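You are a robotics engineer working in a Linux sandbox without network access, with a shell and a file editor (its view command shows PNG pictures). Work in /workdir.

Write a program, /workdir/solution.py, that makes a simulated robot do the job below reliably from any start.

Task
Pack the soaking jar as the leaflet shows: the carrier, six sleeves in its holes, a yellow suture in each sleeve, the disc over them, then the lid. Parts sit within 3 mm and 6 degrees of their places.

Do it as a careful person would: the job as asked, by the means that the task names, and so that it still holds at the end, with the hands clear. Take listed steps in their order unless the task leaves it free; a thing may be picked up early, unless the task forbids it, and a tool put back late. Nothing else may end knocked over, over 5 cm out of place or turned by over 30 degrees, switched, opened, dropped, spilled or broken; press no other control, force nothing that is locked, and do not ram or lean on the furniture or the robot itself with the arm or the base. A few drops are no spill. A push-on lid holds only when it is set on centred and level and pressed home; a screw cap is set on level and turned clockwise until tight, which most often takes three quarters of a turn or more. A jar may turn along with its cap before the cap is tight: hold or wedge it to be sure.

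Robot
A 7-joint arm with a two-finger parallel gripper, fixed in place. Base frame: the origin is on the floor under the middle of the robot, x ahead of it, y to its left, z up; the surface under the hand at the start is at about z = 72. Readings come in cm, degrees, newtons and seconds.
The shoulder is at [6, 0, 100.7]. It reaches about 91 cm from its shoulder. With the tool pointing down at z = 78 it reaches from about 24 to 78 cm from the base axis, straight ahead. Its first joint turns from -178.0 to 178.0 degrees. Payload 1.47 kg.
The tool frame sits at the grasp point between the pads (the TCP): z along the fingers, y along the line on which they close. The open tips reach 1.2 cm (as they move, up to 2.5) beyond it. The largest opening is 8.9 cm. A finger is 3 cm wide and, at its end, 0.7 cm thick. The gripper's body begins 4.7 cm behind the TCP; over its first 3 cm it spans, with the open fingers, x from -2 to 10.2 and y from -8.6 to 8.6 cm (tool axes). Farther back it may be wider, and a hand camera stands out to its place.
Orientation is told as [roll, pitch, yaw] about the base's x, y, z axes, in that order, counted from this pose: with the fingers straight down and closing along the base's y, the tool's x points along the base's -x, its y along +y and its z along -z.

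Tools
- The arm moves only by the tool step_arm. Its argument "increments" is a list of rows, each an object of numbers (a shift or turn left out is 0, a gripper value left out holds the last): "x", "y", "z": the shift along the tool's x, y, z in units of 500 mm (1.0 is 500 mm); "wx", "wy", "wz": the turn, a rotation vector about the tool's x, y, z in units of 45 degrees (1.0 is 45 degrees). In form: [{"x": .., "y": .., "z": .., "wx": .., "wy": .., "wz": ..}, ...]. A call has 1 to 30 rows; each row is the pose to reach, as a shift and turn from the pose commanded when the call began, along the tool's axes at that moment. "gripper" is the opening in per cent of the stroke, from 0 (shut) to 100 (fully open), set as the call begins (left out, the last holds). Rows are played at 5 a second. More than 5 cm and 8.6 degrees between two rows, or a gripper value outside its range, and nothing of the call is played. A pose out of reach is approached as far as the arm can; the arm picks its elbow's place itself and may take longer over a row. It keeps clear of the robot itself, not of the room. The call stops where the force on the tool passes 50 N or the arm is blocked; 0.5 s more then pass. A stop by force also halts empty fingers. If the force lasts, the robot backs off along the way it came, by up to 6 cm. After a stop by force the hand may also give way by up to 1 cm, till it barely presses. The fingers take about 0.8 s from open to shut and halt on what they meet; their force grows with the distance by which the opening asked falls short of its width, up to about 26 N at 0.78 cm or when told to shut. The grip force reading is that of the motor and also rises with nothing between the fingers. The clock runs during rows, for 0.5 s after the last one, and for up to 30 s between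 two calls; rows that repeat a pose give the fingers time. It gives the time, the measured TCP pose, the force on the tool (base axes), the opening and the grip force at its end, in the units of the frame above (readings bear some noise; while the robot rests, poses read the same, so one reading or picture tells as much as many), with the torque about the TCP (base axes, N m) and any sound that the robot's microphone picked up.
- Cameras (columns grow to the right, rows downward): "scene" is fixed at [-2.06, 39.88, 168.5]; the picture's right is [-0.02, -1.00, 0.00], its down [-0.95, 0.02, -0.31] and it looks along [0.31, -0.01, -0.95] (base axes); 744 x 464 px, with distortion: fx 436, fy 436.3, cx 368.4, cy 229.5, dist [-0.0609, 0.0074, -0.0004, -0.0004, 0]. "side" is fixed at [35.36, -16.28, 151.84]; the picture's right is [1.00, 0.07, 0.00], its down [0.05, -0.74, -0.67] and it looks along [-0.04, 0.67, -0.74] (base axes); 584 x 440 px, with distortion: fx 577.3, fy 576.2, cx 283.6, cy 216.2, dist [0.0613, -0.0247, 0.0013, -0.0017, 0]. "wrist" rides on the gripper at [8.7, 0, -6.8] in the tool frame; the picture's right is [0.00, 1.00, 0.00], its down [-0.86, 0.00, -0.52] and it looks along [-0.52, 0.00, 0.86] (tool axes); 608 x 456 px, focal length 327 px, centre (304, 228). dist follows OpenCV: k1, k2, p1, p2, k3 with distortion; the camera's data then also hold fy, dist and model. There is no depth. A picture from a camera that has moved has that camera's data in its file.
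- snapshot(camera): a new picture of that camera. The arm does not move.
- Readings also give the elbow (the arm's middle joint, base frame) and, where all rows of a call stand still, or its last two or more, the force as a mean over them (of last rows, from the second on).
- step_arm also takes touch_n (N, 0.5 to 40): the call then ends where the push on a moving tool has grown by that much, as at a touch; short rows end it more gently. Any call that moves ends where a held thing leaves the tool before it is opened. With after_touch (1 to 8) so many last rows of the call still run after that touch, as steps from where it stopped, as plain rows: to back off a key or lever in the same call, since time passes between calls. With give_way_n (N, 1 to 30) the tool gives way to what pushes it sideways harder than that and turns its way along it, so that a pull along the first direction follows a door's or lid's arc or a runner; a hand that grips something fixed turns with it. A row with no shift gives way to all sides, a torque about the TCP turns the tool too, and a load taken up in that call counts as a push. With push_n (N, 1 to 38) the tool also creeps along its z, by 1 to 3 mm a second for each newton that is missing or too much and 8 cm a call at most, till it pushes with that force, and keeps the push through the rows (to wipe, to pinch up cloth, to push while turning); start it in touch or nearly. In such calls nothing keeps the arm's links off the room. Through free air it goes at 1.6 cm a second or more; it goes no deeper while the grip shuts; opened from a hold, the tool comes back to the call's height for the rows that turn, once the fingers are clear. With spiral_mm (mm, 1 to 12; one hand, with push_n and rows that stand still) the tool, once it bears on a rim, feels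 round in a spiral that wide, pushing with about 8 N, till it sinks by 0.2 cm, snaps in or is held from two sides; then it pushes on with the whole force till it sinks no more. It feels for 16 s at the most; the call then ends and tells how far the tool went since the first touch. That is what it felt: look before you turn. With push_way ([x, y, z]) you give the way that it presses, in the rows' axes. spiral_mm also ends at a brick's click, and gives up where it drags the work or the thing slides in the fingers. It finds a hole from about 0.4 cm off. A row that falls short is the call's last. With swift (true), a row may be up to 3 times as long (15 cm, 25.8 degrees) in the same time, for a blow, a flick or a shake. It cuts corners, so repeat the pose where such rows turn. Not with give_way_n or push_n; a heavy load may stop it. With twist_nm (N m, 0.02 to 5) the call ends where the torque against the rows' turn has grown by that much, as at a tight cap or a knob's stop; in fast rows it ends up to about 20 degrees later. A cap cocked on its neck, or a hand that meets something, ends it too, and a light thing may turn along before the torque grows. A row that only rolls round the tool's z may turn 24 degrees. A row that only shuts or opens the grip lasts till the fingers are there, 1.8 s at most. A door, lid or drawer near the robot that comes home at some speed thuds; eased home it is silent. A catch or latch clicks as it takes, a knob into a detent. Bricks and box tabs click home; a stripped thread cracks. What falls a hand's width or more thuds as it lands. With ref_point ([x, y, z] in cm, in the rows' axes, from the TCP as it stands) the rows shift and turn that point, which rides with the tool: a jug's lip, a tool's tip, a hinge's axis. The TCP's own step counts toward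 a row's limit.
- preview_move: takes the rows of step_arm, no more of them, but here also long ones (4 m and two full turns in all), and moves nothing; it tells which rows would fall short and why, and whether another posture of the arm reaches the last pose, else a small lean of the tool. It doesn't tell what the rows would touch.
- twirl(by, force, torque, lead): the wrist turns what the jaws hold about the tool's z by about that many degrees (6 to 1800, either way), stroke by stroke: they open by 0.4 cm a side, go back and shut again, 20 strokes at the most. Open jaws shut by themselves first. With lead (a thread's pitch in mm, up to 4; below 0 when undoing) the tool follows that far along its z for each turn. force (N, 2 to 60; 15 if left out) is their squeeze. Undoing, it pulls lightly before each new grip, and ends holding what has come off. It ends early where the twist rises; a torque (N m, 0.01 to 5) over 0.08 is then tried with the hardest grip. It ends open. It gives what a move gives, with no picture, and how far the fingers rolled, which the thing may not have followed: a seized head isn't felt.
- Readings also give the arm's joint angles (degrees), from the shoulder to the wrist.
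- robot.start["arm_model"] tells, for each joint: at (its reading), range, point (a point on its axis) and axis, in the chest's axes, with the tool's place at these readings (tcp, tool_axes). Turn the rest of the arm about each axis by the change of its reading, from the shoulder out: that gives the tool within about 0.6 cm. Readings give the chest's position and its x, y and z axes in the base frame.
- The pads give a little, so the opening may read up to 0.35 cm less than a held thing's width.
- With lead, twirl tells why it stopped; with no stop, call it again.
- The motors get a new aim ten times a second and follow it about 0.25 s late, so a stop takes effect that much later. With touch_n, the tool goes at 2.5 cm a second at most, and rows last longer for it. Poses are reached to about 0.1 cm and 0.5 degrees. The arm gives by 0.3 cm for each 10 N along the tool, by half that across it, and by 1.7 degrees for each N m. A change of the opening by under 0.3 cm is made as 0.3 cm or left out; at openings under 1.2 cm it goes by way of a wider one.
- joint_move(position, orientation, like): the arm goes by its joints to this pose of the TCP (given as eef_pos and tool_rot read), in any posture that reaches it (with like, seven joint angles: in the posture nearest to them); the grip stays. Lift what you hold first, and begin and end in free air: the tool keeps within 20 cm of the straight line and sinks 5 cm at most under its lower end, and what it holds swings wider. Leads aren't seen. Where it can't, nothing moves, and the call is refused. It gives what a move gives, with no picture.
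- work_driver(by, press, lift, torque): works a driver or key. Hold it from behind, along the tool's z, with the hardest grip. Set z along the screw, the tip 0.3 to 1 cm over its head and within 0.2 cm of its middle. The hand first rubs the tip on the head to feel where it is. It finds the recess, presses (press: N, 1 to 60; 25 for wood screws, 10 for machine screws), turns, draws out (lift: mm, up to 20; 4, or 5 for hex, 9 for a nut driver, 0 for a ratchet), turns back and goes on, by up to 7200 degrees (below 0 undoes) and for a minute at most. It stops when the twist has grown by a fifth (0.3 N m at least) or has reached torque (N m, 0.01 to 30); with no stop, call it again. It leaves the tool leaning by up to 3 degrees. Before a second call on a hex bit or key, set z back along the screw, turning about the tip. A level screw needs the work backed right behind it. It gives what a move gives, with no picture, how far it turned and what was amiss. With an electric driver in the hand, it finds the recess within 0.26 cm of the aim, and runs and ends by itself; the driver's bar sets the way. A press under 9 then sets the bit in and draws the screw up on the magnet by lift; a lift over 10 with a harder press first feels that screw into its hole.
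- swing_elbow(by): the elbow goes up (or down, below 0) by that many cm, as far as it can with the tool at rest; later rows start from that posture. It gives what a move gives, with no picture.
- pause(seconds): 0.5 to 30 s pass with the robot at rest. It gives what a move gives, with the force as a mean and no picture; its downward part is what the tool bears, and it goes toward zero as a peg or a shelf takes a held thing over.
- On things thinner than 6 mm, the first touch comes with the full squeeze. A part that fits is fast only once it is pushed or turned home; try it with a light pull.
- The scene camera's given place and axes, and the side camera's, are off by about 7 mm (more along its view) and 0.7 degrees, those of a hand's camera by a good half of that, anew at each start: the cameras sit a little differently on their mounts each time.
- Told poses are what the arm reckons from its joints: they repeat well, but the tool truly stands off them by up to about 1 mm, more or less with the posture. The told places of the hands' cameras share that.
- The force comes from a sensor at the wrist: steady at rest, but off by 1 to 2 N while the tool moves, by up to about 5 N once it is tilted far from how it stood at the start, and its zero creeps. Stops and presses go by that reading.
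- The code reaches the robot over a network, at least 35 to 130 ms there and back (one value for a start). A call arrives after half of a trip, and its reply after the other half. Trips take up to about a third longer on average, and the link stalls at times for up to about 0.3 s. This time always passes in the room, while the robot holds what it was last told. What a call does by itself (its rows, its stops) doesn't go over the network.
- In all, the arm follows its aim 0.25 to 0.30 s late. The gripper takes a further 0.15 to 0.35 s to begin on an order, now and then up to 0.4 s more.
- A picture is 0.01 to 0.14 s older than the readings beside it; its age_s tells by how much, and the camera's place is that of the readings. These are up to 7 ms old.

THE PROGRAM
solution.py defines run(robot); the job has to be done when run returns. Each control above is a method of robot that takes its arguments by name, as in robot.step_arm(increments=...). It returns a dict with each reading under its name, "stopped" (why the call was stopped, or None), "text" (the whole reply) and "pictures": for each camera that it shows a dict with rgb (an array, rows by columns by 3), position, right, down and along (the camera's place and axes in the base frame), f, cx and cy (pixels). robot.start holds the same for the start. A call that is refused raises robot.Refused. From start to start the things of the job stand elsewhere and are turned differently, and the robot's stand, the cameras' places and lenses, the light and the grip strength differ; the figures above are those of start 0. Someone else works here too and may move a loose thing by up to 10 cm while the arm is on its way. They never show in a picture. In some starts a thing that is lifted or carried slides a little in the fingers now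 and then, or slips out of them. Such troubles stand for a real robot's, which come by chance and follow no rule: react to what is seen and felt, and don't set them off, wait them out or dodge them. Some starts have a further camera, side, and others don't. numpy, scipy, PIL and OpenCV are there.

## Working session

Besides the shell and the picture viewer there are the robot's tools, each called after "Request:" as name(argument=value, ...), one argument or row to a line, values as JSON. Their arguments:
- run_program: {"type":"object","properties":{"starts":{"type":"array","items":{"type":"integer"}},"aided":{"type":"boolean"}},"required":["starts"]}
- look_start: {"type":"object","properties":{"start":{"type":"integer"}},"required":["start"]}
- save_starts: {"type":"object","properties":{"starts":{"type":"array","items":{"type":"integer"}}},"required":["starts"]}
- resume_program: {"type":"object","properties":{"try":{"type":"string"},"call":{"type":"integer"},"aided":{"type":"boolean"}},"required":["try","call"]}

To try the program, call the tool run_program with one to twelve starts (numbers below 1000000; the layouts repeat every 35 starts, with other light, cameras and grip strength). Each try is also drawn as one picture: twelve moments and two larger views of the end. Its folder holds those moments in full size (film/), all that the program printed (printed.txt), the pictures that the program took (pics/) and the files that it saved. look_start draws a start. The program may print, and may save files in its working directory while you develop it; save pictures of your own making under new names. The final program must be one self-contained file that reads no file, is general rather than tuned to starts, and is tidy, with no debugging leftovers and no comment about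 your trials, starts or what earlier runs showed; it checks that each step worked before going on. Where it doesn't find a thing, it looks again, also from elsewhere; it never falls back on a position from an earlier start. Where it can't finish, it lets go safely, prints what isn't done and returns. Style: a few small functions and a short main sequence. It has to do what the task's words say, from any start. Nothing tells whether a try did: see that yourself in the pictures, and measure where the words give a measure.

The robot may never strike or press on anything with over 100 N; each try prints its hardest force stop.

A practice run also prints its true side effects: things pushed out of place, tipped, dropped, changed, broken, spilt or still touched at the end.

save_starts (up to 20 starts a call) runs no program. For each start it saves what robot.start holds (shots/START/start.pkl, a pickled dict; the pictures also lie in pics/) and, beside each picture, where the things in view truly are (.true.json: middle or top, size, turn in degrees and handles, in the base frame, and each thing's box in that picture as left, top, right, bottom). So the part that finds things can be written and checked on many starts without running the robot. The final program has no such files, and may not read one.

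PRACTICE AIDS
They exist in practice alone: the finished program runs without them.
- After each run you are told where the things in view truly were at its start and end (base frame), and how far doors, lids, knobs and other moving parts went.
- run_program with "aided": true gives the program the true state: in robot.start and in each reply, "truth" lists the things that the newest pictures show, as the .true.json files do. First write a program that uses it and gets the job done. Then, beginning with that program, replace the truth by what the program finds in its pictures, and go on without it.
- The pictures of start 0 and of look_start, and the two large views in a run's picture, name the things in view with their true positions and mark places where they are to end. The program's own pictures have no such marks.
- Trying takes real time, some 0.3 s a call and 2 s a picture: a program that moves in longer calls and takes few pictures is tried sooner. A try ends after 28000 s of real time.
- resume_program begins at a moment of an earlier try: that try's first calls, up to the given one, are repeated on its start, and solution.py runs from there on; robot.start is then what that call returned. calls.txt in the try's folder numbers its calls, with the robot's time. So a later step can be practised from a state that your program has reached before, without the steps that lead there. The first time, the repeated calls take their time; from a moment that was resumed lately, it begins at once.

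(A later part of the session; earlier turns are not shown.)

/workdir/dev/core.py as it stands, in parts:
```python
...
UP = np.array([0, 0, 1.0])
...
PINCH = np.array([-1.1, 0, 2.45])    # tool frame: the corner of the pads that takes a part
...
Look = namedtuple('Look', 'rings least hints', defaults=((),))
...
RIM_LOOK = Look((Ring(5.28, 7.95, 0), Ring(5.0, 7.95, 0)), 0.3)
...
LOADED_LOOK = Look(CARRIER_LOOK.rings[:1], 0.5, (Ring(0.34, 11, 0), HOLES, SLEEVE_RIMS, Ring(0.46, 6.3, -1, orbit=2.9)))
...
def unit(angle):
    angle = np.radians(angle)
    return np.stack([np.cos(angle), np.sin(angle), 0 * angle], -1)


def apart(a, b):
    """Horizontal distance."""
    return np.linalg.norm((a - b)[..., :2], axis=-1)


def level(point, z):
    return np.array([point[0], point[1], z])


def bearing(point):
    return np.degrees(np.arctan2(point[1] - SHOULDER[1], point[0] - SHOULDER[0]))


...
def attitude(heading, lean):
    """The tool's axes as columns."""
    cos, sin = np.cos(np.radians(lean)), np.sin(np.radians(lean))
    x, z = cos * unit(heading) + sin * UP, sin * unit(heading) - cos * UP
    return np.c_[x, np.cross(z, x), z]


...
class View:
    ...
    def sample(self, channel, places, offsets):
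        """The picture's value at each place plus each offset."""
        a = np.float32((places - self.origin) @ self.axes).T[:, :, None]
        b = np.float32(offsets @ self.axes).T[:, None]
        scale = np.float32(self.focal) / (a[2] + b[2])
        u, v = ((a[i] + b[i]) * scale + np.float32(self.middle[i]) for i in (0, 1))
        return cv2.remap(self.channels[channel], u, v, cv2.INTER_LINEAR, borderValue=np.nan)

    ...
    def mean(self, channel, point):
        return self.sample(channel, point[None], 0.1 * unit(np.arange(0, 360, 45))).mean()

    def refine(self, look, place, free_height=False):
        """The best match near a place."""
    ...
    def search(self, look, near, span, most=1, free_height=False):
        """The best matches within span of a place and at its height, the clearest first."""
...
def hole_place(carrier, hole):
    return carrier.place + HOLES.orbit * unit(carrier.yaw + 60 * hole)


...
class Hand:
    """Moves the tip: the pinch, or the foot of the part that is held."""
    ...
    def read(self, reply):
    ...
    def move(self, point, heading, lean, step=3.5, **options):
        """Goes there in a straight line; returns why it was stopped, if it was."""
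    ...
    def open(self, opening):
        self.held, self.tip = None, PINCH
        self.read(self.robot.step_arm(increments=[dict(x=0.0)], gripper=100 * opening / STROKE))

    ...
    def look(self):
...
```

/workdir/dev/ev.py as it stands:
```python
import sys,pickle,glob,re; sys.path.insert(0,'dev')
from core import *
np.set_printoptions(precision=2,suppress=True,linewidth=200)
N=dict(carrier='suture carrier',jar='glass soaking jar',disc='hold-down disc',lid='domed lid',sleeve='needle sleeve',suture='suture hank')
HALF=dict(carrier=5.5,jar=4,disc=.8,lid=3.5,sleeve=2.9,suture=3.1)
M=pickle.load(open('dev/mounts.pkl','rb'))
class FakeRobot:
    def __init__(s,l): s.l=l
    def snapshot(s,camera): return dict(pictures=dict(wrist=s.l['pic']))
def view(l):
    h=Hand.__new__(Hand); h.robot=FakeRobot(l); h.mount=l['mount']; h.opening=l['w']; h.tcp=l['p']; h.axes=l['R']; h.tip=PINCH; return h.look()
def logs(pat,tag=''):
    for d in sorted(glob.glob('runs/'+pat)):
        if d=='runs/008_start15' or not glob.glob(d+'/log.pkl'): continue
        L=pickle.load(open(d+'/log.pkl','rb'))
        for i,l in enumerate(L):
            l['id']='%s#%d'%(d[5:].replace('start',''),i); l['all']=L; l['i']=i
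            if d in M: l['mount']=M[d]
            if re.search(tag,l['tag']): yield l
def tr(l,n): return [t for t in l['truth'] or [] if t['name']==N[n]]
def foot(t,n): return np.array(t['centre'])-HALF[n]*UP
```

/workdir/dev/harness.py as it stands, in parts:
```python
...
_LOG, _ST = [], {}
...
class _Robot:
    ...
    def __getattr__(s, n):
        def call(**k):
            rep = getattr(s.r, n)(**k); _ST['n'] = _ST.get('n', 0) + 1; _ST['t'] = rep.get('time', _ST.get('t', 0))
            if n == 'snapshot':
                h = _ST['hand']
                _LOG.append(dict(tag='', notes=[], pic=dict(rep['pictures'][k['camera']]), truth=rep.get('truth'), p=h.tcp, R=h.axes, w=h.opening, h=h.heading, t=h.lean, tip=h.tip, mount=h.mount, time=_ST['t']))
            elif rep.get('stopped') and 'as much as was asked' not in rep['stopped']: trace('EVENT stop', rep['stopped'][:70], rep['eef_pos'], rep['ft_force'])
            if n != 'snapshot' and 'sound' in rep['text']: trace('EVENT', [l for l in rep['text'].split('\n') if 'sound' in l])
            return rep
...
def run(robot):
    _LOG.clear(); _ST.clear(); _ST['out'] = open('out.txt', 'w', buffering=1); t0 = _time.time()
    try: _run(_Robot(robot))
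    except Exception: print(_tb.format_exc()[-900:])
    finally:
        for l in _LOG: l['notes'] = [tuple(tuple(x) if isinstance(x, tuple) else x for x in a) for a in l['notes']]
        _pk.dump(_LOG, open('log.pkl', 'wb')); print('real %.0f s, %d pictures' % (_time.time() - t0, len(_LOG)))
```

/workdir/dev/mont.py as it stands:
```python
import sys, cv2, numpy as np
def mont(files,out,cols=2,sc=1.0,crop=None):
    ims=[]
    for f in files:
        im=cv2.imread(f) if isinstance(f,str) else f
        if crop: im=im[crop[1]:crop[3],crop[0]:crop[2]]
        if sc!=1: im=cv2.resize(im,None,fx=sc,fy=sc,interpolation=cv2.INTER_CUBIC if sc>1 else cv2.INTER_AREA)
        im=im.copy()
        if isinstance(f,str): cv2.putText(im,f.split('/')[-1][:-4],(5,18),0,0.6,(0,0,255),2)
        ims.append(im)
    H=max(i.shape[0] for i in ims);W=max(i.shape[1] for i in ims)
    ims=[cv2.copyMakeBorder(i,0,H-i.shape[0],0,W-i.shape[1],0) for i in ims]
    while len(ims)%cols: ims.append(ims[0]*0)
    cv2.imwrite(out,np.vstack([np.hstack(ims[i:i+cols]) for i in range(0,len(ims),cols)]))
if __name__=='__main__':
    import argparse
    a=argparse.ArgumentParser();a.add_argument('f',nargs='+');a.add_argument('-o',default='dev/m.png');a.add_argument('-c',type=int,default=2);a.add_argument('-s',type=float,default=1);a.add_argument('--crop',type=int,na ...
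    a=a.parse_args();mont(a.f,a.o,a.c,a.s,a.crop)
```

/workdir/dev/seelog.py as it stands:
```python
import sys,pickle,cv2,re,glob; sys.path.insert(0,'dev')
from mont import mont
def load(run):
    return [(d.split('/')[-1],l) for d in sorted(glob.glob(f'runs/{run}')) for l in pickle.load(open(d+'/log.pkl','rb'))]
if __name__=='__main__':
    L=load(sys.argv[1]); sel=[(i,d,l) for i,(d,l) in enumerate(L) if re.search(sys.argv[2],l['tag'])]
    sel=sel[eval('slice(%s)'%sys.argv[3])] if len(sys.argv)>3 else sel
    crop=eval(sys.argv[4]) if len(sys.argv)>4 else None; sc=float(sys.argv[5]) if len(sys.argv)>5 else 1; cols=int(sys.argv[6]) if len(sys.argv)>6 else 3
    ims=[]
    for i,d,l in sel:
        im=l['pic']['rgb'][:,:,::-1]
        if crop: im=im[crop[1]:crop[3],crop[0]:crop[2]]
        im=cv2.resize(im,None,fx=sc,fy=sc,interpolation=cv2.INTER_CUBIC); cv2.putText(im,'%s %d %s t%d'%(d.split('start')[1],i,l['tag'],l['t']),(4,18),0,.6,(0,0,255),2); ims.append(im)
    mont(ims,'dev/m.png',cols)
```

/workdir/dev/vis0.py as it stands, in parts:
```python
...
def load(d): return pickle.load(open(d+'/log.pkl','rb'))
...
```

```bash
cd /workdir && cat > dev/t4.py <<'E'
import sys; sys.path.insert(0,'dev')
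from ev import *
for l in logs(sys.argv[1],'held'):
    a=[a for a in l['notes'] if a[0]=='held'][0]; n=a[1]
    pinch=l['p']+l['R']@PINCH
    t=min(tr(l,n),key=lambda t:np.linalg.norm(np.array(t['centre'])-pinch),default=None)
    if t is None or np.linalg.norm(np.array(t['centre'])-pinch)>5: print(l['id'],n,'not in truth'); continue
    c=(np.array(t['centre'])-pinch)@attitude(l['h'],0)
    print(l['id'],n,'lean %.0f'%l['t'],'true centre',c,'tilt',t['tilt'],'| seen %.2f'%a[2][0],a[3],'w',l['w'])
E
python3 dev/t4.py '010*'; python3 dev/seelog.py '010_start[14]' 'held s' 0,30 '(274,240,334,360)' 2.6 12
```

```text
010_1#13 carrier lean 21 true centre [0.11 0.03 3.05] tilt 0 | seen 0.47 [0.03 0.03 0.05] w 0.8
010_1#16 sleeve lean 20 true centre [ 0.05 -0.05  2.03] tilt 1 | seen 0.95 [0.02 0.   0.  ] w 0.88
010_1#19 sleeve lean 20 true centre [0.06 0.05 1.95] tilt 1 | seen 0.96 [0.   0.06 0.  ] w 0.88
010_1#22 sleeve lean 20 true centre [0.04 0.04 1.98] tilt 1 | seen 0.94 [-0.07  0.05  0.  ] w 0.88
010_1#25 sleeve lean 20 true centre [-0.08  0.05  1.81] tilt 1 | seen 0.85 [-0.07  0.04  0.  ] w 0.83
010_1#28 sleeve lean 20 true centre [-0.66  0.06  1.86] tilt 21 | seen 0.36 [-0.49 -0.22  0.  ] w 0.88
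010_1#31 sleeve lean 20 true centre [-0.84 -0.05  2.14] tilt 22 | seen 0.30 [-0.59 -0.29  0.  ] w 0.88
010_1#34 suture lean 20 true centre [0.   0.03 1.72] tilt 2 | seen 0.28 [-0.09 -0.01  0.  ] w 0.44
010_1#37 suture lean 20 true centre [ 0.09 -0.    1.69] tilt 1 | seen 0.24 [ 0.08 -0.04  0.  ] w 0.44
010_1#40 suture lean 20 true centre [0.07 0.02 1.79] tilt 2 | seen 0.08 [-0.17  0.03  0.  ] w 0.44Traceback (most recent call last):
  File "/workdir/dev/t4.py", line 4, in <module>
    a=[a for a in l['notes'] if a[0]=='held'][0]; n=a[1]
      ~~~~~~~~~~~~~~~~~~~~~~~~~~~~~~~~~~~~~~~^^^
IndexError: list index out of range
```

View /workdir/dev/m.png

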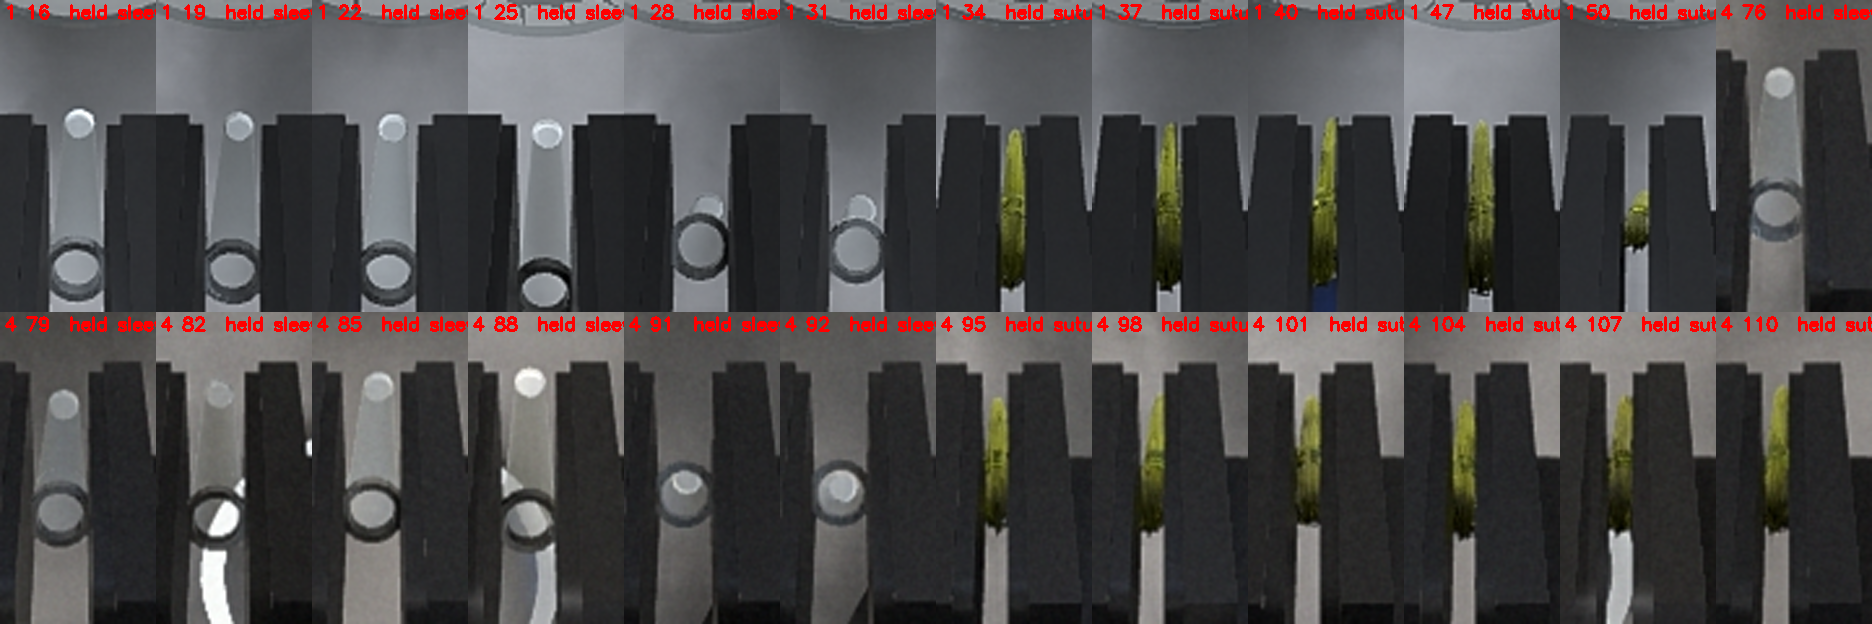

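```bash
cd /workdir && sed -i "s/    a=\[a for a in l\['notes'\] if a\[0\]=='held'\]\[0\]; n=a\[1\]/    a=[a for a in l['notes'] if a[0]=='held']\n    if not a: continue\n    a=a[0]; n=a[1]/" dev/t4.py && python3 dev/t4.py '010*' | tail -n +11 | cut -c1-110; python3 dev/t4.py '009*' | cut -c1-110; grep -h "#28\|#25" runs/010_start1/out.txt | cut -c1-130
```

```text
010_1#47 suture lean 20 true centre [-0.06 -0.05  1.87] tilt 1 | seen 0.41 [ 0.21 -0.03  0.  ] w 0.44
010_1#50 suture lean 20 true centre [-0.47 -0.01  1.75] tilt 20 | seen 0.52 [-0.41 -0.03  0.  ] w 0.44
010_2#13 carrier lean 21 true centre [-0.01 -0.01  3.08] tilt 1 | seen 0.48 [ 0.05  0.13 -0.03] w 0.8
010_2#16 sleeve lean 20 true centre [-0.   -0.05  1.98] tilt 2 | seen 0.52 [0.09 0.06 0.  ] w 0.87
010_2#19 sleeve lean 20 true centre [0.14 0.06 2.06] tilt 2 | seen 0.68 [0.07 0.25 0.  ] w 0.87
010_2#22 sleeve lean 20 true centre [-0.03 -0.01  1.99] tilt 1 | seen 0.70 [0.09 0.16 0.  ] w 0.87
010_2#25 sleeve lean 20 true centre [-0.04 -0.06  2.01] tilt 1 | seen 0.74 [-0.06  0.08  0.  ] w 0.8
010_2#28 sleeve lean 20 true centre [-0.07 -0.05  1.95] tilt 1 | seen 0.74 [-0.03  0.15  0.  ] w 0.84
010_2#31 sleeve lean 20 true centre [-0.01 -0.03  1.94] tilt 2 | seen 0.73 [-0.12  0.09  0.  ] w 0.84
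010_2#32 sleeve lean 20 true centre [ 0.26 -0.04  1.98] tilt 7 | seen 0.14 [0.78 0.19 0.  ] w 0.8
010_2#33 sleeve lean 20 true centre [ 0.7  -0.04  1.82] tilt 15 | seen 0.06 [0.26 0.33 0.  ] w 0.8
010_4#13 carrier lean 21 true centre [ 0.18 -0.06  3.46] tilt 0 | seen 0.41 [0.1  0.09 0.25] w 0.76
010_4#16 sleeve lean 20 true centre [-0.01 -0.07  2.04] tilt 1 | seen 0.70 [-0.08  0.    0.  ] w 0.82
010_4#19 sleeve lean 20 true centre [-0.02 -0.11  1.94] tilt 4 | seen 0.77 [0.03 0.06 0.  ] w 0.89
010_4#22 sleeve lean 20 true centre [ 0.15 -0.03  1.89] tilt 1 | seen 0.75 [-0.12 -0.01  0.  ] w 0.89
010_4#25 sleeve lean 20 true centre [0.18 0.03 1.97] tilt 1 | seen 0.54 [0.16 0.14 0.  ] w 0.89
010_4#28 sleeve lean 20 true centre [ 0.27 -0.01  2.02] tilt 2 | seen 0.98 [-0.02 -0.07  0.  ] w 0.82
010_4#31 sleeve lean 20 true centre [-0.62 -0.07  1.78] tilt 22 | seen 0.37 [-0.15 -0.11  0.  ] w 0.82
010_4#32 sleeve lean 20 true centre [-0.64 -0.08  1.73] tilt 24 | seen 0.49 [ 0.03 -0.05  0.  ] w 0.82
010_4#35 suture lean 20 true centre [ 0.11 -0.08  1.74] tilt 3 | seen 0.14 [-0.18 -0.02  0.  ] w 0.43
010_4#38 suture lean 20 true centre [ 0.05 -0.    1.82] tilt 1 | seen 0.12 [-0.86 -0.01  0.  ] w 0.43
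010_4#41 suture lean 20 true centre [0.05 0.03 1.82] tilt 3 | seen 0.17 [-0.19 -0.    0.  ] w 0.43
010_4#44 suture lean 20 true centre [-0.14 -0.01  1.75] tilt 2 | seen 0.14 [-0.6   0.01  0.  ] w 0.43
010_4#47 suture lean 20 true centre [0.   0.04 1.71] tilt 2 | seen 0.18 [ 0.02 -0.    0.  ] w 0.43
010_4#50 suture lean 20 true centre [ 0.05 -0.03  1.8 ] tilt 1 | seen 0.17 [-0.78  0.01  0.  ] w 0.43
010_5#13 carrier lean 21 true centre [-0.14 -0.02  3.07] tilt 0 | seen 0.49 [ 0.08 -0.05 -0.12] w 0.75
010_5#16 sleeve lean 20 true centre [ 0.   -0.01  2.  ] tilt 1 | seen 0.97 [ 0.06 -0.07  0.  ] w 0.87
010_5#20 sleeve lean 20 true centre [-0.1  -0.01  1.96] tilt 1 | seen 0.96 [ 0.03 -0.07  0.  ] w 0.87
010_5#23 sleeve lean 20 true centre [-0.05 -0.08  1.91] tilt 1 | seen 0.96 [-0.01 -0.02  0.  ] w 0.87
010_5#26 sleeve lean 20 true centre [-0.1  -0.03  2.01] tilt 1 | seen 0.96 [-0.03 -0.    0.  ] w 0.84
010_5#29 sleeve lean 20 true centre [-0.07  0.07  1.99] tilt 2 | seen 0.98 [-0.1   0.15  0.  ] w 0.84
010_5#32 sleeve lean 20 true centre [-0.03  0.01  1.98] tilt 1 | seen 0.97 [-0.01  0.1   0.  ] w 0.81
010_5#35 suture lean 20 true centre [-0.11 -0.01  1.77] tilt 2 | seen 0.30 [-0.51 -0.03  0.  ] w 0.43
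010_5#36 suture lean 20 true centre [-0.1   0.    1.75] tilt 2 | seen 0.49 [-0.34  0.02  0.  ] w 0.43
010_5#37 suture lean 20 true centre [-0.13 -0.11  1.76] tilt 2 | seen 0.35 [ 0.59 -0.06  0.  ] w 0.43
009_0#13 carrier lean 21 true centre [0.04 0.04 3.02] tilt 0 | seen 0.30 [0.13 0.01 0.14] w 0.8
009_0#16 sleeve lean 21 true centre [ 0.08 -0.04  1.91] tilt 0 | seen 0.97 [-0.02  0.01  0.  ] w 0.88
009_0#22 sleeve lean 21 true centre [ 0.15 -0.09  1.98] tilt 1 | seen 0.97 [-0.04 -0.09  0.  ] w 0.88
009_0#26 sleeve lean 21 true centre [0.03 0.01 1.95] tilt 1 | seen 0.96 [-0.01 -0.05  0.  ] w 0.88
009_0#30 sleeve lean 21 true centre [0.08 0.06 1.91] tilt 1 | seen 0.98 [ 0.02 -0.04  0.  ] w 0.88
009_0#33 sleeve lean 42 true centre [0.04 0.06 1.96] tilt 1 | seen 0.78 [0.05 0.01 0.  ] w 0.84
009_0#36 sleeve lean 21 true centre [0.11 0.06 1.98] tilt 1 | seen 0.99 [0.1  0.11 0.  ] w 0.88
009_0#39 suture lean 21 true centre [-0.09 -0.    1.69] tilt 1 | seen 0.44 [-0.3  -0.01  0.  ] w 0.44
009_0#47 suture lean 21 true centre [-0.1  -0.05  1.75] tilt 6 | seen 0.49 [-0.56 -0.01  0.  ] w 0.44
009_0#50 suture lean 21 true centre [-0.07 -0.03  1.67] tilt 0 | seen 0.44 [-0.23 -0.07  0.  ] w 0.44
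009_0#53 suture lean 21 true centre [-0.    0.01  1.83] tilt 1 | seen 0.47 [-0.23 -0.01  0.  ] w 0.44
009_0#56 suture lean 42 true centre [ 0.29 -0.13  1.76] tilt 2 | seen 0.33 [ 0.1  -0.03  0.  ] w 0.44
009_0#57 suture lean 42 true centre [ 0.18 -0.01  1.78] tilt 2 | seen 0.74 [ 0.16 -0.01  0.  ] w 0.44
 191.1 #25 c106 held sleeve <0.85 [49.38 55.23 84.77] 0.9> [-0.07  0.04  0.  ] 0.83
 191.1 #25 c106 jar <0.99 [44.97 59.56 72.6 ] 30.8> [0.02 0.03 0.  ] [0.99 0.66 0.74 0.36 0.1 ]
 191.1 #25 c106 holes [ 0.93  0.9  -0.18 -0.31 -0.16  0.86] [0. 0. 0. 0. 0. 0.]
 198.4 #25 c109 above sleeve None [0.04 0.   1.81] [42.44 60.98 75.1 ]
 200.3 #25 c110 down sleeve False [-0.05 -0.06 -0.03] 0.83
 222.8 #28 c124 held sleeve <0.36 [44.   51.2  84.87] 0.9> [-0.49 -0.22  0.  ] 0.88
 222.8 #28 c124 jar <0.98 [44.92 59.56 72.6 ] 31.6> [-0.   -0.01  0.  ] [0.98 0.83 0.59 0.51 0.36]
 222.8 #28 c124 holes [ 0.97  0.93  0.92 -0.43 -0.58  0.89] [0. 0. 0. 0. 0. 0.]
 231.4 #28 c128 above sleeve None [ 0.05 -0.09  1.82] [45.   56.66 75.1 ]
 232.9 #28 c129 down sleeve True [-0.06 -0.02  0.88] 0.88
 232.9 #28 c129 EVENT blocked sleeve [-0.06 -0.02  0.88]
 236.4 #28 c132 above sleeve None [0.05 0.24 1.82] [45.   56.66 75.1 ]
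 237.4 #28 c133 down sleeve True [-0.01  0.17  1.71] 0.83
 237.4 #28 c133 EVENT blocked sleeve [-0.01  0.17  1.71]
 241.0 #28 c136 above sleeve None [ 0.   -0.26  1.79] [45.   56.66 75.1 ]
 243.0 #28 c137 down sleeve False [-0.04 -0.17 -0.01] 0.83
```

```bash
cd /workdir && cat > dev/t5.py <<'E'
import sys; sys.path.insert(0,'dev')
from ev import *
import warnings; warnings.simplefilter('ignore')
res={}; last=None; err=[]
for l in logs(sys.argv[1],'jar|done'):
    c=tr(l,'carrier'); j=tr(l,'jar')
    if not c or not j or abs(foot(c[0],'carrier')[2]-72.6)>0.2: continue
    v=view(l) if 0 else None
    h=Hand.__new__(Hand); h.robot=FakeRobot(l); h.mount=l['mount']; h.opening=l['w']; h.tcp=l['p']; h.axes=l['R']; h.held=None; v=h.look()
    f=foot(c[0],'carrier'); jf=foot(j[0],'jar')
    if l['id'].split('#')[0]!=last: last=l['id'].split('#')[0]; print('\n==',last)
    s=v.refine(LOADED_LOOK,f)
    rim=v.search(RIM_LOOK,jf,0.5)[0]
    o=v.search(Look(RIM_LOOK.rings[:1],0),jf,0.5)[0]
    print('%d true%s rim%s%.1f out%s%.1f'%(l['i'],(f-jf)[:2],(s.place-rim.place)[:2],rim.clarity,(s.place-o.place)[:2],o.clarity))
    err.append(np.r_[((s.place-rim.place)-(f-jf))[:2],((s.place-o.place)-(f-jf))[:2]])
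    ang=np.degrees(np.arctan2(apart(v.origin,f),v.origin[2]-76))
    if ang>8: continue
    for h in range(6):
        p=hole_place(s,h)
        sl=any(apart(np.array(t['centre']),p)<0.6 and t['centre'][2]<77 for t in tr(l,'sleeve')); su=any(apart(np.array(t['centre']),p)<0.6 and t['centre'][2]<77 for t in tr(l,'suture'))
        ref=np.nanmedian(v.sample('grey',p[None]+3.4*UP,0.9*unit(np.arange(0,360,15.))))
        offs=np.vstack([r*unit(np.arange(0,360,30.)) for r in (0.08,0.16,0.22)])
        d=v.sample('grey',p[None]+3.1*UP,offs)[0]/ref
        y=v.sample('yellow',p[None]+6.3*UP,offs)[0]
        y2=v.sample('yellow',p[None]+3.3*UP,offs)[0]
        res.setdefault(sl+su,[]).append([d.mean(),np.percentile(d,75),y.mean(),np.percentile(y,25),np.percentile(y,75)])
print(np.std(err,0),np.abs(err).max(0))
for k in sorted(res):
    a=np.array(res[k]); print(k,len(a)); print(np.nanpercentile(a,[0,2,50,98,100],axis=0).T)
E
python3 dev/t5.py '0[01][09]*' | awk '/==/{n=0} {n++} n<5||n%4==0||!/true/'
```

```text
== 009_0
14 true[0. 0.] rim[-0.06 -0.09]0.4 out[-0.09 -0.1 ]0.7
16 true[0. 0.] rim[-0.32 -0.05]0.5 out[-0.3   0.02]0.5
17 true[0. 0.] rim[-0.06 -0.09]0.4 out[-0.08 -0.04]0.7
27 true[0. 0.] rim[-0.07 -0.29]0.3 out[-0.05 -0.02]0.8
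34 true[0. 0.] rim[-0.06 -0.05]0.5 out[0.13 0.12]0.5
40 true[0. 0.] rim[-0.08 -0.06]0.5 out[-0.09 -0.08]0.7
51 true[0. 0.] rim[-0.03 -0.01]0.4 out[-0.02 -0.01]0.8
57 true[0.  0.1] rim[-0.    0.05]0.6 out[0.04 0.27]0.5

== 010_1
14 true[0.  0.1] rim[0.01 0.1 ]0.7 out[-0.04 -0.19]0.5
16 true[0.  0.1] rim[-0.01  0.08]0.8 out[-0.09 -0.23]0.7
17 true[0.  0.1] rim[-0.02  0.09]0.8 out[ 0.12 -0.17]0.6
23 true[0.  0.1] rim[-0.06  0.14]0.7 out[-0.08  0.18]0.7
29 true[0.  0.3] rim[-0.04  0.27]0.7 out[0.2  0.08]0.5
35 true[0.  0.3] rim[-0.03  0.22]0.7 out[ 0.1  -0.09]0.5
41 true[0.  0.3] rim[-0.07  0.23]0.7 out[-0.1   0.19]0.7
48 true[0.  0.3] rim[-0.06  0.24]0.7 out[-0.01  0.22]0.7

== 010_2
14 true[-0.1  0.1] rim[-0.16  0.07]0.5 out[-0.12 -0.18]0.5
16 true[-0.1  0.1] rim[-0.05  0.09]0.4 out[-0.07  0.05]0.8
17 true[-0.1  0.1] rim[-0.11  0.11]0.5 out[-0.14  0.09]0.7
23 true[-0.2  0.1] rim[-0.21  0.08]0.5 out[-0.23  0.06]0.8
29 true[-0.2  0.2] rim[-0.16  0.1 ]0.5 out[-0.18  0.09]0.8

== 010_4
14 true[-0.1  0. ] rim[-0.08  0.01]0.6 out[-0.09  0.33]0.6
16 true[-0.1  0. ] rim[-0.13 -0.16]0.3 out[-0.1  0. ]0.7
17 true[-0.1  0. ] rim[-0.1  -0.02]0.6 out[-0.1   0.34]0.5
23 true[-0.2  0.1] rim[-0.15  0.04]0.6 out[-0.15  0.03]0.6
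29 true[-0.1  0. ] rim[-0.1   0.04]0.6 out[-0.05 -0.24]0.4
35 true[-0.1 -0.1] rim[-0.16 -0.09]0.5 out[-0.16 -0.1 ]0.7
41 true[-0.1 -0.1] rim[-0.2  -0.11]0.5 out[-0.19 -0.09]0.9
47 true[-0.1 -0.1] rim[-0.2  -0.08]0.5 out[-0.19 -0.09]0.9

== 010_5
14 true[ 0.  -0.2] rim[ 0.01 -0.21]0.7 out[-0.03 -0.21]0.7
16 true[ 0.  -0.2] rim[ 0.09 -0.16]0.9 out[0.11 0.09]0.8
17 true[ 0.  -0.2] rim[ 0.02 -0.16]0.8 out[ 0.06 -0.13]0.8
24 true[ 0.  -0.2] rim[ 0.02 -0.19]0.8 out[ 0.06 -0.18]0.9
30 true[ 0.  -0.2] rim[ 0.03 -0.22]0.8 out[ 0.06 -0.21]0.9
36 true[ 0.1 -0.2] rim[ 0.07 -0.19]1.0 out[ 0.09 -0.18]1.0
[0.09 0.1  0.12 0.17] [0.38 0.65 0.36 0.43]
0 212
[[0.07 0.09 0.17 0.28 0.31]
 [0.11 0.14 0.26 0.35 0.38]
 [0.   0.   0.   0.   0.  ]
 [0.   0.   0.   0.   0.  ]
 [0.   0.   0.   0.   0.  ]]
1 306
[[ 0.54  0.62  0.78  0.97  1.08]
 [ 0.54  0.81  0.97  1.16  1.24]
 [ 0.    0.    0.    3.2   7.08]
 [ 0.    0.    0.    0.    1.81]
 [ 0.    0.    0.    6.39 10.86]]
2 82
[[ 0.66  0.68  0.83  0.95  1.  ]
 [ 0.7   0.8   1.04  1.17  1.19]
 [14.45 14.85 28.98 48.19 48.91]
 [ 0.    0.62 11.74 31.33 35.52]
 [22.92 25.86 45.34 64.77 67.27]]
```

```bash
cd /workdir && sed -i 's/h.tip=PINCH; return h.look()/h.tip=PINCH; h.held=None; return h.look()/' dev/ev.py && cat > dev/t6.py <<'E'
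import sys; sys.path.insert(0,'dev')
from ev import *
import warnings; warnings.simplefilter('ignore')
err={}
g=np.arange(-0.4,0.41,0.04); G=np.stack(np.broadcast_arrays(g[:,None],g,0),-1).reshape(-1,3)
for l in logs(sys.argv[1],'jar|done'):
    c=tr(l,'carrier'); j=tr(l,'jar')
    if not c or not j or abs(foot(c[0],'carrier')[2]-72.6)>0.2: continue
    v=view(l); f=foot(c[0],'carrier'); jf=foot(j[0],'jar')
    ang=np.degrees(np.arctan2(apart(v.origin,f),v.origin[2]-76))
    if ang>8: continue
    s=v.refine(LOADED_LOOK,f); P=level(s.place,72)+G
    gap=0.8*(v.origin[2]-80)/v.focal
    for name,fn,gp,rings in (('str',v.strength,gap,RIM_LOOK.rings),('cla',v.clarity,gap,RIM_LOOK.rings),('str1.5',v.strength,gap*1.5,RIM_LOOK.rings),('strO',v.strength,gap,RIM_LOOK.rings[:1])):
        sc=sum(fn(r,P,0,gp,8) for r in rings)
        err.setdefault(name,[]).append(((s.place-P[sc.argmax()])-(f-jf))[:2])
for k,e in err.items():
    e=np.linalg.norm(e,axis=1); print(k,len(e),np.percentile(e,[50,80,90,95,100]))
E
python3 dev/t6.py '0[01][09]*'; python3 dev/seelog.py '010_start[145]' 'done sleeve' 0,24,4 '(194,50,414,270)' 2.6 3
```

```text
str 100 [0.06 0.1  0.11 0.11 0.13]
cla 100 [0.07 0.1  0.12 0.13 0.19]
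str1.5 100 [0.06 0.1  0.11 0.12 0.13]
strO 100 [0.08 0.12 0.15 0.32 0.4 ]
```

View /workdir/dev/m.png

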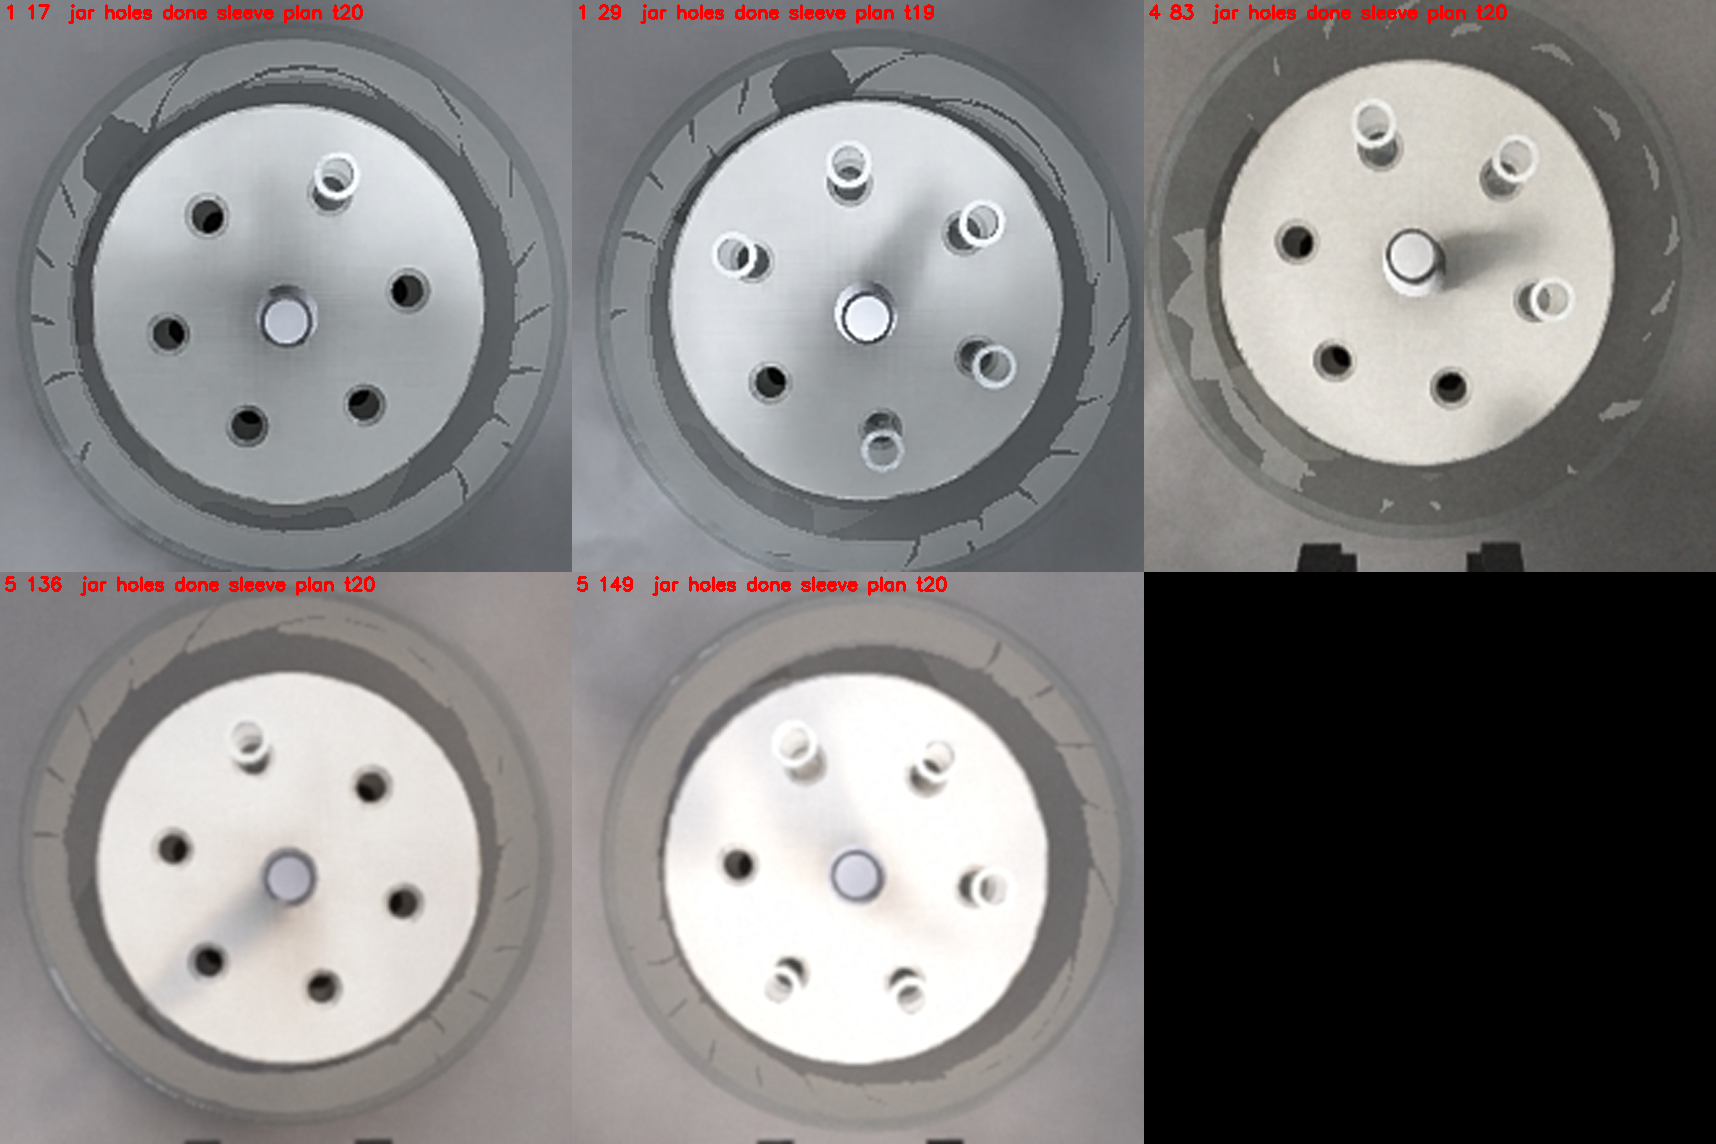

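```bash
cd /workdir && python3 - <<'E'
s=open('dev/harness.py').read()
s=s.replace("_ST['t'] = rep.get('time', _ST.get('t', 0))","_ST['t'] = rep.get('time', _ST.get('t', 0)); _ST['rep'] = rep\n            if 'joint angles' in rep: _ST['j'].write('c%d %s %s %s %s %s\\n' % (_ST['n'], n, rep['joint angles'], rep['elbow'], rep['eef_pos'], rep['ft_force']))")
s=s.replace("t0 = _time.time()","_ST['j'] = open('joints.txt', 'w', buffering=1); t0 = _time.time()")
open('dev/harness.py','w').write(s)
E
cat > dev/build.sh <<'E'
cd /workdir && cat dev/core.py dev/harness.py $1 > solution.py && python3 -c "import solution"
E
cat > dev/x_elbow.py <<'E'
def _run(robot):
    h=Hand(robot); r=robot.start
    def p(r): print(r['time'], r['joint angles'], r['elbow'], r['eef_pos'], r['tool_rot'], r.get('stopped'))
    p(r)
    for i in range(3):
        r=robot.swing_elbow(by=40); p(r)
    print(r['text'])
    b=bearing(h.at)
    try:
        r=robot.joint_move(position=r['eef_pos'],orientation=r['tool_rot'],like=[b,10,0,80,0,80,0]); p(r); print(r['text'])
    except robot.Refused as e: print('refused',e)
    h.read(r)
    for t in (100,0,-100,0):
        h.move(h.at,b+t,21); p(_ST['rep'])
        r=robot.swing_elbow(by=40); p(r); h.read(r)
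E
sh dev/build.sh dev/x_elbow.py
```

```text
(no output)
```

Request:
resume_program(
  try="010_start5",
  call=175,
  aided=true,
)

```text
start 5: the program ran to its end; ended at 331 s after 12 calls; force stops 0; side effects: sj hank is still touched; picture: runs/011_start5/film.png
truly, at the start (base frame, cm): suture carrier middle [22.5, 46.1, 77.5], turned -93.0 degrees; needle sleeve middle [1.9, 61.9, 75.5], turned -29.0 degrees; needle sleeve middle [4.5, 60.4, 75.5], turned -29.0 degrees; needle sleeve middle [7.1, 58.9, 75.5], turned -29.0 degrees; needle sleeve middle [9.7, 57.5, 75.5], turned -29.0 degrees; needle sleeve middle [12.3, 56.0, 75.5], turned -29.0 degrees; needle sleeve middle [14.9, 54.5, 75.5], turned -29.0 degrees; suture hank middle [28.3, 36.8, 75.7], turned -41.0 degrees; suture hank middle [30.6, 34.9, 75.7], turned -41.0 degrees; suture hank middle [32.9, 32.9, 75.7], turned -41.0 degrees; suture hank middle [35.1, 30.9, 75.7], turned -41.0 degrees; suture hank middle [37.4, 29.0, 75.7], turned -41.0 degrees; suture hank middle [39.7, 27.0, 75.7], turned -41.0 degrees; hold-down disc middle [18.4, 74.8, 72.8], turned -10.0 degrees; glass soaking jar middle [32.5, 57.8, 76.0], turned -39.0 degrees; domed lid middle [44.8, 43.4, 75.5], turned -119.0 degrees
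truly, at the end (base frame, cm): suture carrier middle [32.6, 57.6, 78.1], turned -97.0 degrees; needle sleeve middle [29.9, 56.5, 76.0], turned 85.0 degrees; needle sleeve middle [30.2, 59.4, 76.0], turned 15.0 degrees; needle sleeve middle [34.9, 55.9, 76.0], turned -115.0 degrees; needle sleeve middle [35.2, 58.8, 76.0], turned -57.0 degrees; needle sleeve middle [32.2, 54.7, 76.0], turned 170.0 degrees; needle sleeve middle [32.9, 60.5, 76.0], turned 9.0 degrees; suture hank middle [28.3, 36.9, 75.7], turned -41.0 degrees; suture hank middle [30.2, 52.0, 88.0], turned -26.0 degrees; suture hank middle [32.8, 33.0, 75.7], turned -41.0 degrees; suture hank middle [35.1, 31.0, 75.7], turned -41.0 degrees; suture hank middle [37.3, 29.0, 75.7], turned -41.0 degrees; suture hank middle [39.6, 27.1, 75.7], turned -41.0 degrees; hold-down disc middle [18.4, 74.8, 72.8], turned -10.0 degrees; glass soaking jar middle [32.5, 57.8, 76.0], turned -39.0 degrees; domed lid middle [44.8, 43.4, 75.5], turned -119.0 degrees
316.4 [175.3, -41.7, -98.8, 113.9, -58.3, 49.6, 36.1] [26.49, 3.51, 122.01] [30.25, 52.35, 92.37] [-0.2, 20.1, -113.8] None
317.3 [175.3, -41.7, -98.8, 113.9, -58.3, 49.6, 36.1] [26.49, 3.51, 122.01] [30.24, 52.35, 92.37] [-0.2, 20.1, -113.8] None
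318.2 [175.3, -41.7, -98.8, 113.9, -58.3, 49.6, 36.1] [26.49, 3.51, 122.01] [30.24, 52.35, 92.37] [-0.2, 20.1, -113.8] None
319.1 [175.3, -41.7, -98.8, 113.9, -58.3, 49.6, 36.1] [26.49, 3.51, 122.01] [30.24, 52.35, 92.37] [-0.2, 20.1, -113.8] None
time: 319.1
eef_pos: [30.24, 52.35, 92.37]
tool_rot: [-0.2, 20.1, -113.8]
ft_force: [0.3, -0.7, -0.2]
torque: [0.12, 0.04, 0.03]
grip_width: 0.43
finger_force: 26.1
joint angles: [175.3, -41.7, -98.8, 113.9, -58.3, 49.6, 36.1]
elbow: [26.49, 3.51, 122.01]
out of reach, approached as far as the arm can: row 1
chest position: [0.01, -0.01, 100.7]
chest axes: [[1.0, 0.0, 0.0], [0.0, 1.0, 0.0], [0.0, 0.0, 1.0]]
stops so far: 1
refused it found no way there; nothing moved
321.8 [175.3, -62.6, -91.3, 103.2, -52.2, 65.2, -33.7] [32.4, 3.09, 114.1] [30.05, 52.31, 92.35] [0.2, 20.6, -52.9] None
322.7 [175.3, -60.6, -92.7, 103.5, -50.2, 63.7, -34.7] [32.01, 3.09, 114.9] [30.05, 52.3, 92.33] [0.2, 20.6, -53.0] None
325.4 [175.2, -38.5, -100.5, 115.3, -56.4, 46.1, 36.5] [25.3, 3.5, 122.98] [30.22, 52.29, 92.38] [-0.3, 21.1, -114.8] None
326.3 [175.2, -38.5, -100.5, 115.3, -56.4, 46.1, 36.5] [25.4, 3.5, 123.0] [30.22, 52.28, 92.37] [-0.3, 21.1, -114.8] None
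327.5 [175.2, -56.2, -89.2, 112.9, -75.8, 65.3, 55.5] [30.73, 3.21, 117.01] [30.39, 52.24, 92.48] [0.1, 21.0, -124.9] None
328.4 [175.2, -51.3, -92.0, 113.3, -71.8, 60.8, 54.4] [29.31, 3.32, 118.9] [30.34, 52.25, 92.47] [0.0, 21.0, -124.9] None
329.8 [173.5, -54.1, -90.8, 113.7, -71.5, 59.8, 43.2] [30.21, 2.51, 117.81] [30.35, 52.24, 92.47] [0.2, 21.0, -114.9] None
330.9 [174.9, -39.4, -99.6, 115.0, -57.8, 47.4, 37.5] [25.69, 3.4, 122.8] [30.34, 52.25, 92.5] [0.2, 21.0, -114.9] None
real 18 s, 0 pictures
```

```bash
cd /workdir && python3 - <<'E'
import pickle,numpy as np
L=pickle.load(open('runs/010_start5/log.pkl','rb'))
P=[[round(float(x),1) for x in list(l['p']+l['R']@np.array([-1.1,0,2.45]))+[l['h'],l['t']]] for l in L[:36]]
open('dev/x_elbow.py','w').write('''
P=%r
def _run(robot):
    h=Hand(robot)
    def p(r,tag=''): print(tag,r['time'], r['joint angles'], r['elbow'], r.get('stopped'))
    for x,y,z,hd,t in P:
        h.move(np.array([x,y,max(z,90)]),hd,t); p(_ST['rep'],'%%.0f %%.0f'%%(bearing(h.at),hd-bearing(h.at)))
        J=_ST['rep']['joint angles']
        if abs(J[2])>30:
            r=_ST['rep']
            try:
                r=robot.joint_move(position=r['eef_pos'],orientation=r['tool_rot'],like=[J[0]+J[2],J[1],0]+J[3:]); p(r,'   reset'); h.read(r)
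            except robot.Refused as e: print('refused',e)
'''%P)
E
sh dev/build.sh dev/x_elbow.py
```

```text
(no output)
```

Request:
run_program(
  starts=[5],
  aided=true,
)

```text
start 5: the program ran to its end; ended at 105 s after 39 calls; force stops 0; side effects: none; picture: runs/012_start5/film.png
truly, at the start (base frame, cm): suture carrier middle [22.5, 46.1, 77.5], turned -93.0 degrees; needle sleeve middle [1.9, 61.9, 75.5], turned -29.0 degrees; needle sleeve middle [4.5, 60.4, 75.5], turned -29.0 degrees; needle sleeve middle [7.1, 58.9, 75.5], turned -29.0 degrees; needle sleeve middle [9.7, 57.5, 75.5], turned -29.0 degrees; needle sleeve middle [12.3, 56.0, 75.5], turned -29.0 degrees; needle sleeve middle [14.9, 54.5, 75.5], turned -29.0 degrees; suture hank middle [28.3, 36.8, 75.7], turned -41.0 degrees; suture hank middle [30.6, 34.9, 75.7], turned -41.0 degrees; suture hank middle [32.9, 32.9, 75.7], turned -41.0 degrees; suture hank middle [35.1, 30.9, 75.7], turned -41.0 degrees; suture hank middle [37.4, 29.0, 75.7], turned -41.0 degrees; suture hank middle [39.7, 27.0, 75.7], turned -41.0 degrees; hold-down disc middle [18.4, 74.8, 72.8], turned -10.0 degrees; glass soaking jar middle [32.5, 57.8, 76.0], turned -39.0 degrees; domed lid middle [44.8, 43.4, 75.5], turned -119.0 degrees
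truly, at the end (base frame, cm): suture carrier middle [22.5, 46.1, 77.5], turned -93.0 degrees; needle sleeve middle [1.9, 61.9, 75.5], turned -29.0 degrees; needle sleeve middle [4.5, 60.4, 75.5], turned -29.0 degrees; needle sleeve middle [7.1, 58.9, 75.5], turned -29.0 degrees; needle sleeve middle [9.7, 57.5, 75.5], turned -29.0 degrees; needle sleeve middle [12.3, 56.0, 75.5], turned -29.0 degrees; needle sleeve middle [14.9, 54.5, 75.5], turned -29.0 degrees; suture hank middle [28.3, 36.8, 75.7], turned -41.0 degrees; suture hank middle [30.6, 34.9, 75.7], turned -41.0 degrees; suture hank middle [32.9, 32.9, 75.7], turned -41.0 degrees; suture hank middle [35.1, 30.9, 75.7], turned -41.0 degrees; suture hank middle [37.4, 29.0, 75.7], turned -41.0 degrees; suture hank middle [39.7, 27.0, 75.7], turned -41.0 degrees; hold-down disc middle [18.4, 74.8, 72.8], turned -10.0 degrees; glass soaking jar middle [32.5, 57.8, 76.0], turned -39.0 degrees; domed lid middle [44.8, 43.4, 75.5], turned -119.0 degrees
4, 123.2, 24.3, 56.8, -101.7] [9.1, 5.39, 129.8] None
   reset 28.5 [75.3, 1.8, -22.7, 123.4, 23.3, 56.4, -100.9] [9.41, 5.1, 129.79] None
72 133 31.4 [81.5, 4.7, -10.5, 117.8, 6.0, 61.8, -137.1] [8.1, 7.3, 129.49] None
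50 -0 37.0 [62.2, -4.4, -12.4, 124.5, -2.4, 28.5, 1.7] [8.3, 1.99, 130.3] None
72 -0 39.4 [71.3, -4.7, 0.2, 124.5, 0.9, 29.3, -0.6] [6.91, 2.71, 130.29] None
93 0 41.8 [80.0, -4.3, 13.4, 124.3, 1.0, 29.1, -0.5] [5.31, 3.01, 130.3] None
70 0 44.4 [70.7, -16.6, -0.5, 148.7, 0.3, 27.5, -0.6] [4.88, -3.21, 130.3] None
65 0 46.2 [67.4, 2.2, -2.3, 128.9, -0.1, 28.0, -0.1] [8.6, 5.8, 129.8] None
65 0 47.6 [66.9, 10.5, -1.7, 117.9, 1.1, 31.9, -0.8] [10.32, 9.6, 128.61] None
86 -61 49.7 [87.9, 6.8, 4.6, 118.9, -25.8, 49.1, 82.8] [5.89, 8.68, 129.2] None
65 1 51.9 [70.2, 10.4, -5.2, 118.3, 2.7, 31.4, -2.5] [10.01, 9.72, 128.6] None
65 1 53.1 [70.3, 10.4, -5.2, 118.4, 2.1, 31.4, -2.5] [9.99, 9.6, 128.59] None
89 -66 55.5 [94.3, 10.8, 1.4, 113.3, -25.0, 52.3, 87.2] [5.1, 10.59, 128.5] None
92 -71 56.7 [95.9, 14.7, 2.7, 107.7, -24.2, 55.4, 90.8] [4.5, 12.4, 127.7] None
68 -29 59.1 [76.5, 12.7, -6.5, 114.1, -15.3, 36.6, 42.9] [9.3, 11.09, 128.1] None
68 -30 60.2 [76.5, 13.3, -6.3, 113.0, -14.9, 37.9, 42.5] [9.32, 11.31, 127.99] None
94 -33 62.8 [89.5, 8.7, 8.3, 118.8, -21.4, 38.1, 51.5] [5.31, 9.59, 128.9] None
60 62 65.8 [52.1, 22.9, 3.0, 97.2, 22.0, 54.4, -80.0] [15.7, 13.0, 125.69] None
60 62 67.0 [52.4, 22.2, 2.9, 97.7, 21.5, 54.2, -79.6] [15.52, 12.8, 125.8] None
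89 0 69.8 [75.2, 2.3, 13.8, 128.6, -0.7, 29.2, 0.2] [6.39, 6.39, 129.81] None
71 -88 74.0 [82.7, 34.5, -7.3, 77.5, -16.9, 70.5, 100.1] [9.29, 20.61, 121.9] None
71 -93 75.3 [82.7, 37.9, -7.9, 72.0, -15.7, 73.9, 103.3] [9.5, 21.8, 120.59] None
94 -0 79.7 [74.9, 7.7, 19.2, 122.1, -4.7, 30.4, 3.6] [6.61, 8.99, 129.1] None
60 110 83.0 [46.0, 52.3, 17.5, 48.3, 4.6, 88.8, -112.4] [23.1, 20.0, 114.69] None
60 118 84.4 [50.2, 64.5, 17.1, 25.1, 2.4, 101.5, -119.4] [23.12, 23.0, 108.81] None
83 0 88.3 [61.0, -2.2, 22.6, 133.4, 0.9, 28.5, -0.4] [6.1, 4.2, 130.2] None
60 67 90.9 [43.9, 25.4, 12.5, 93.8, 16.5, 56.6, -81.4] [17.6, 12.68, 124.99] None
70 -116 98.0 [84.1, 59.8, -23.3, 35.3, 1.8, 96.2, 115.8] [10.9, 27.4, 111.3] None
56 -6 101.9 [91.4, -36.5, -36.4, 157.1, -38.9, 38.5, 34.8] [9.5, -13.9, 126.78] None
   reset 103.1 [71.1, -31.3, -16.0, 158.7, -19.4, 32.6, 20.6] [3.8, -10.79, 128.39] None
65 1 105.5 [80.3, 10.9, -15.6, 118.1, 6.2, 31.5, -5.7] [9.19, 10.11, 128.51] None
real 73 s, 0 pictures
```

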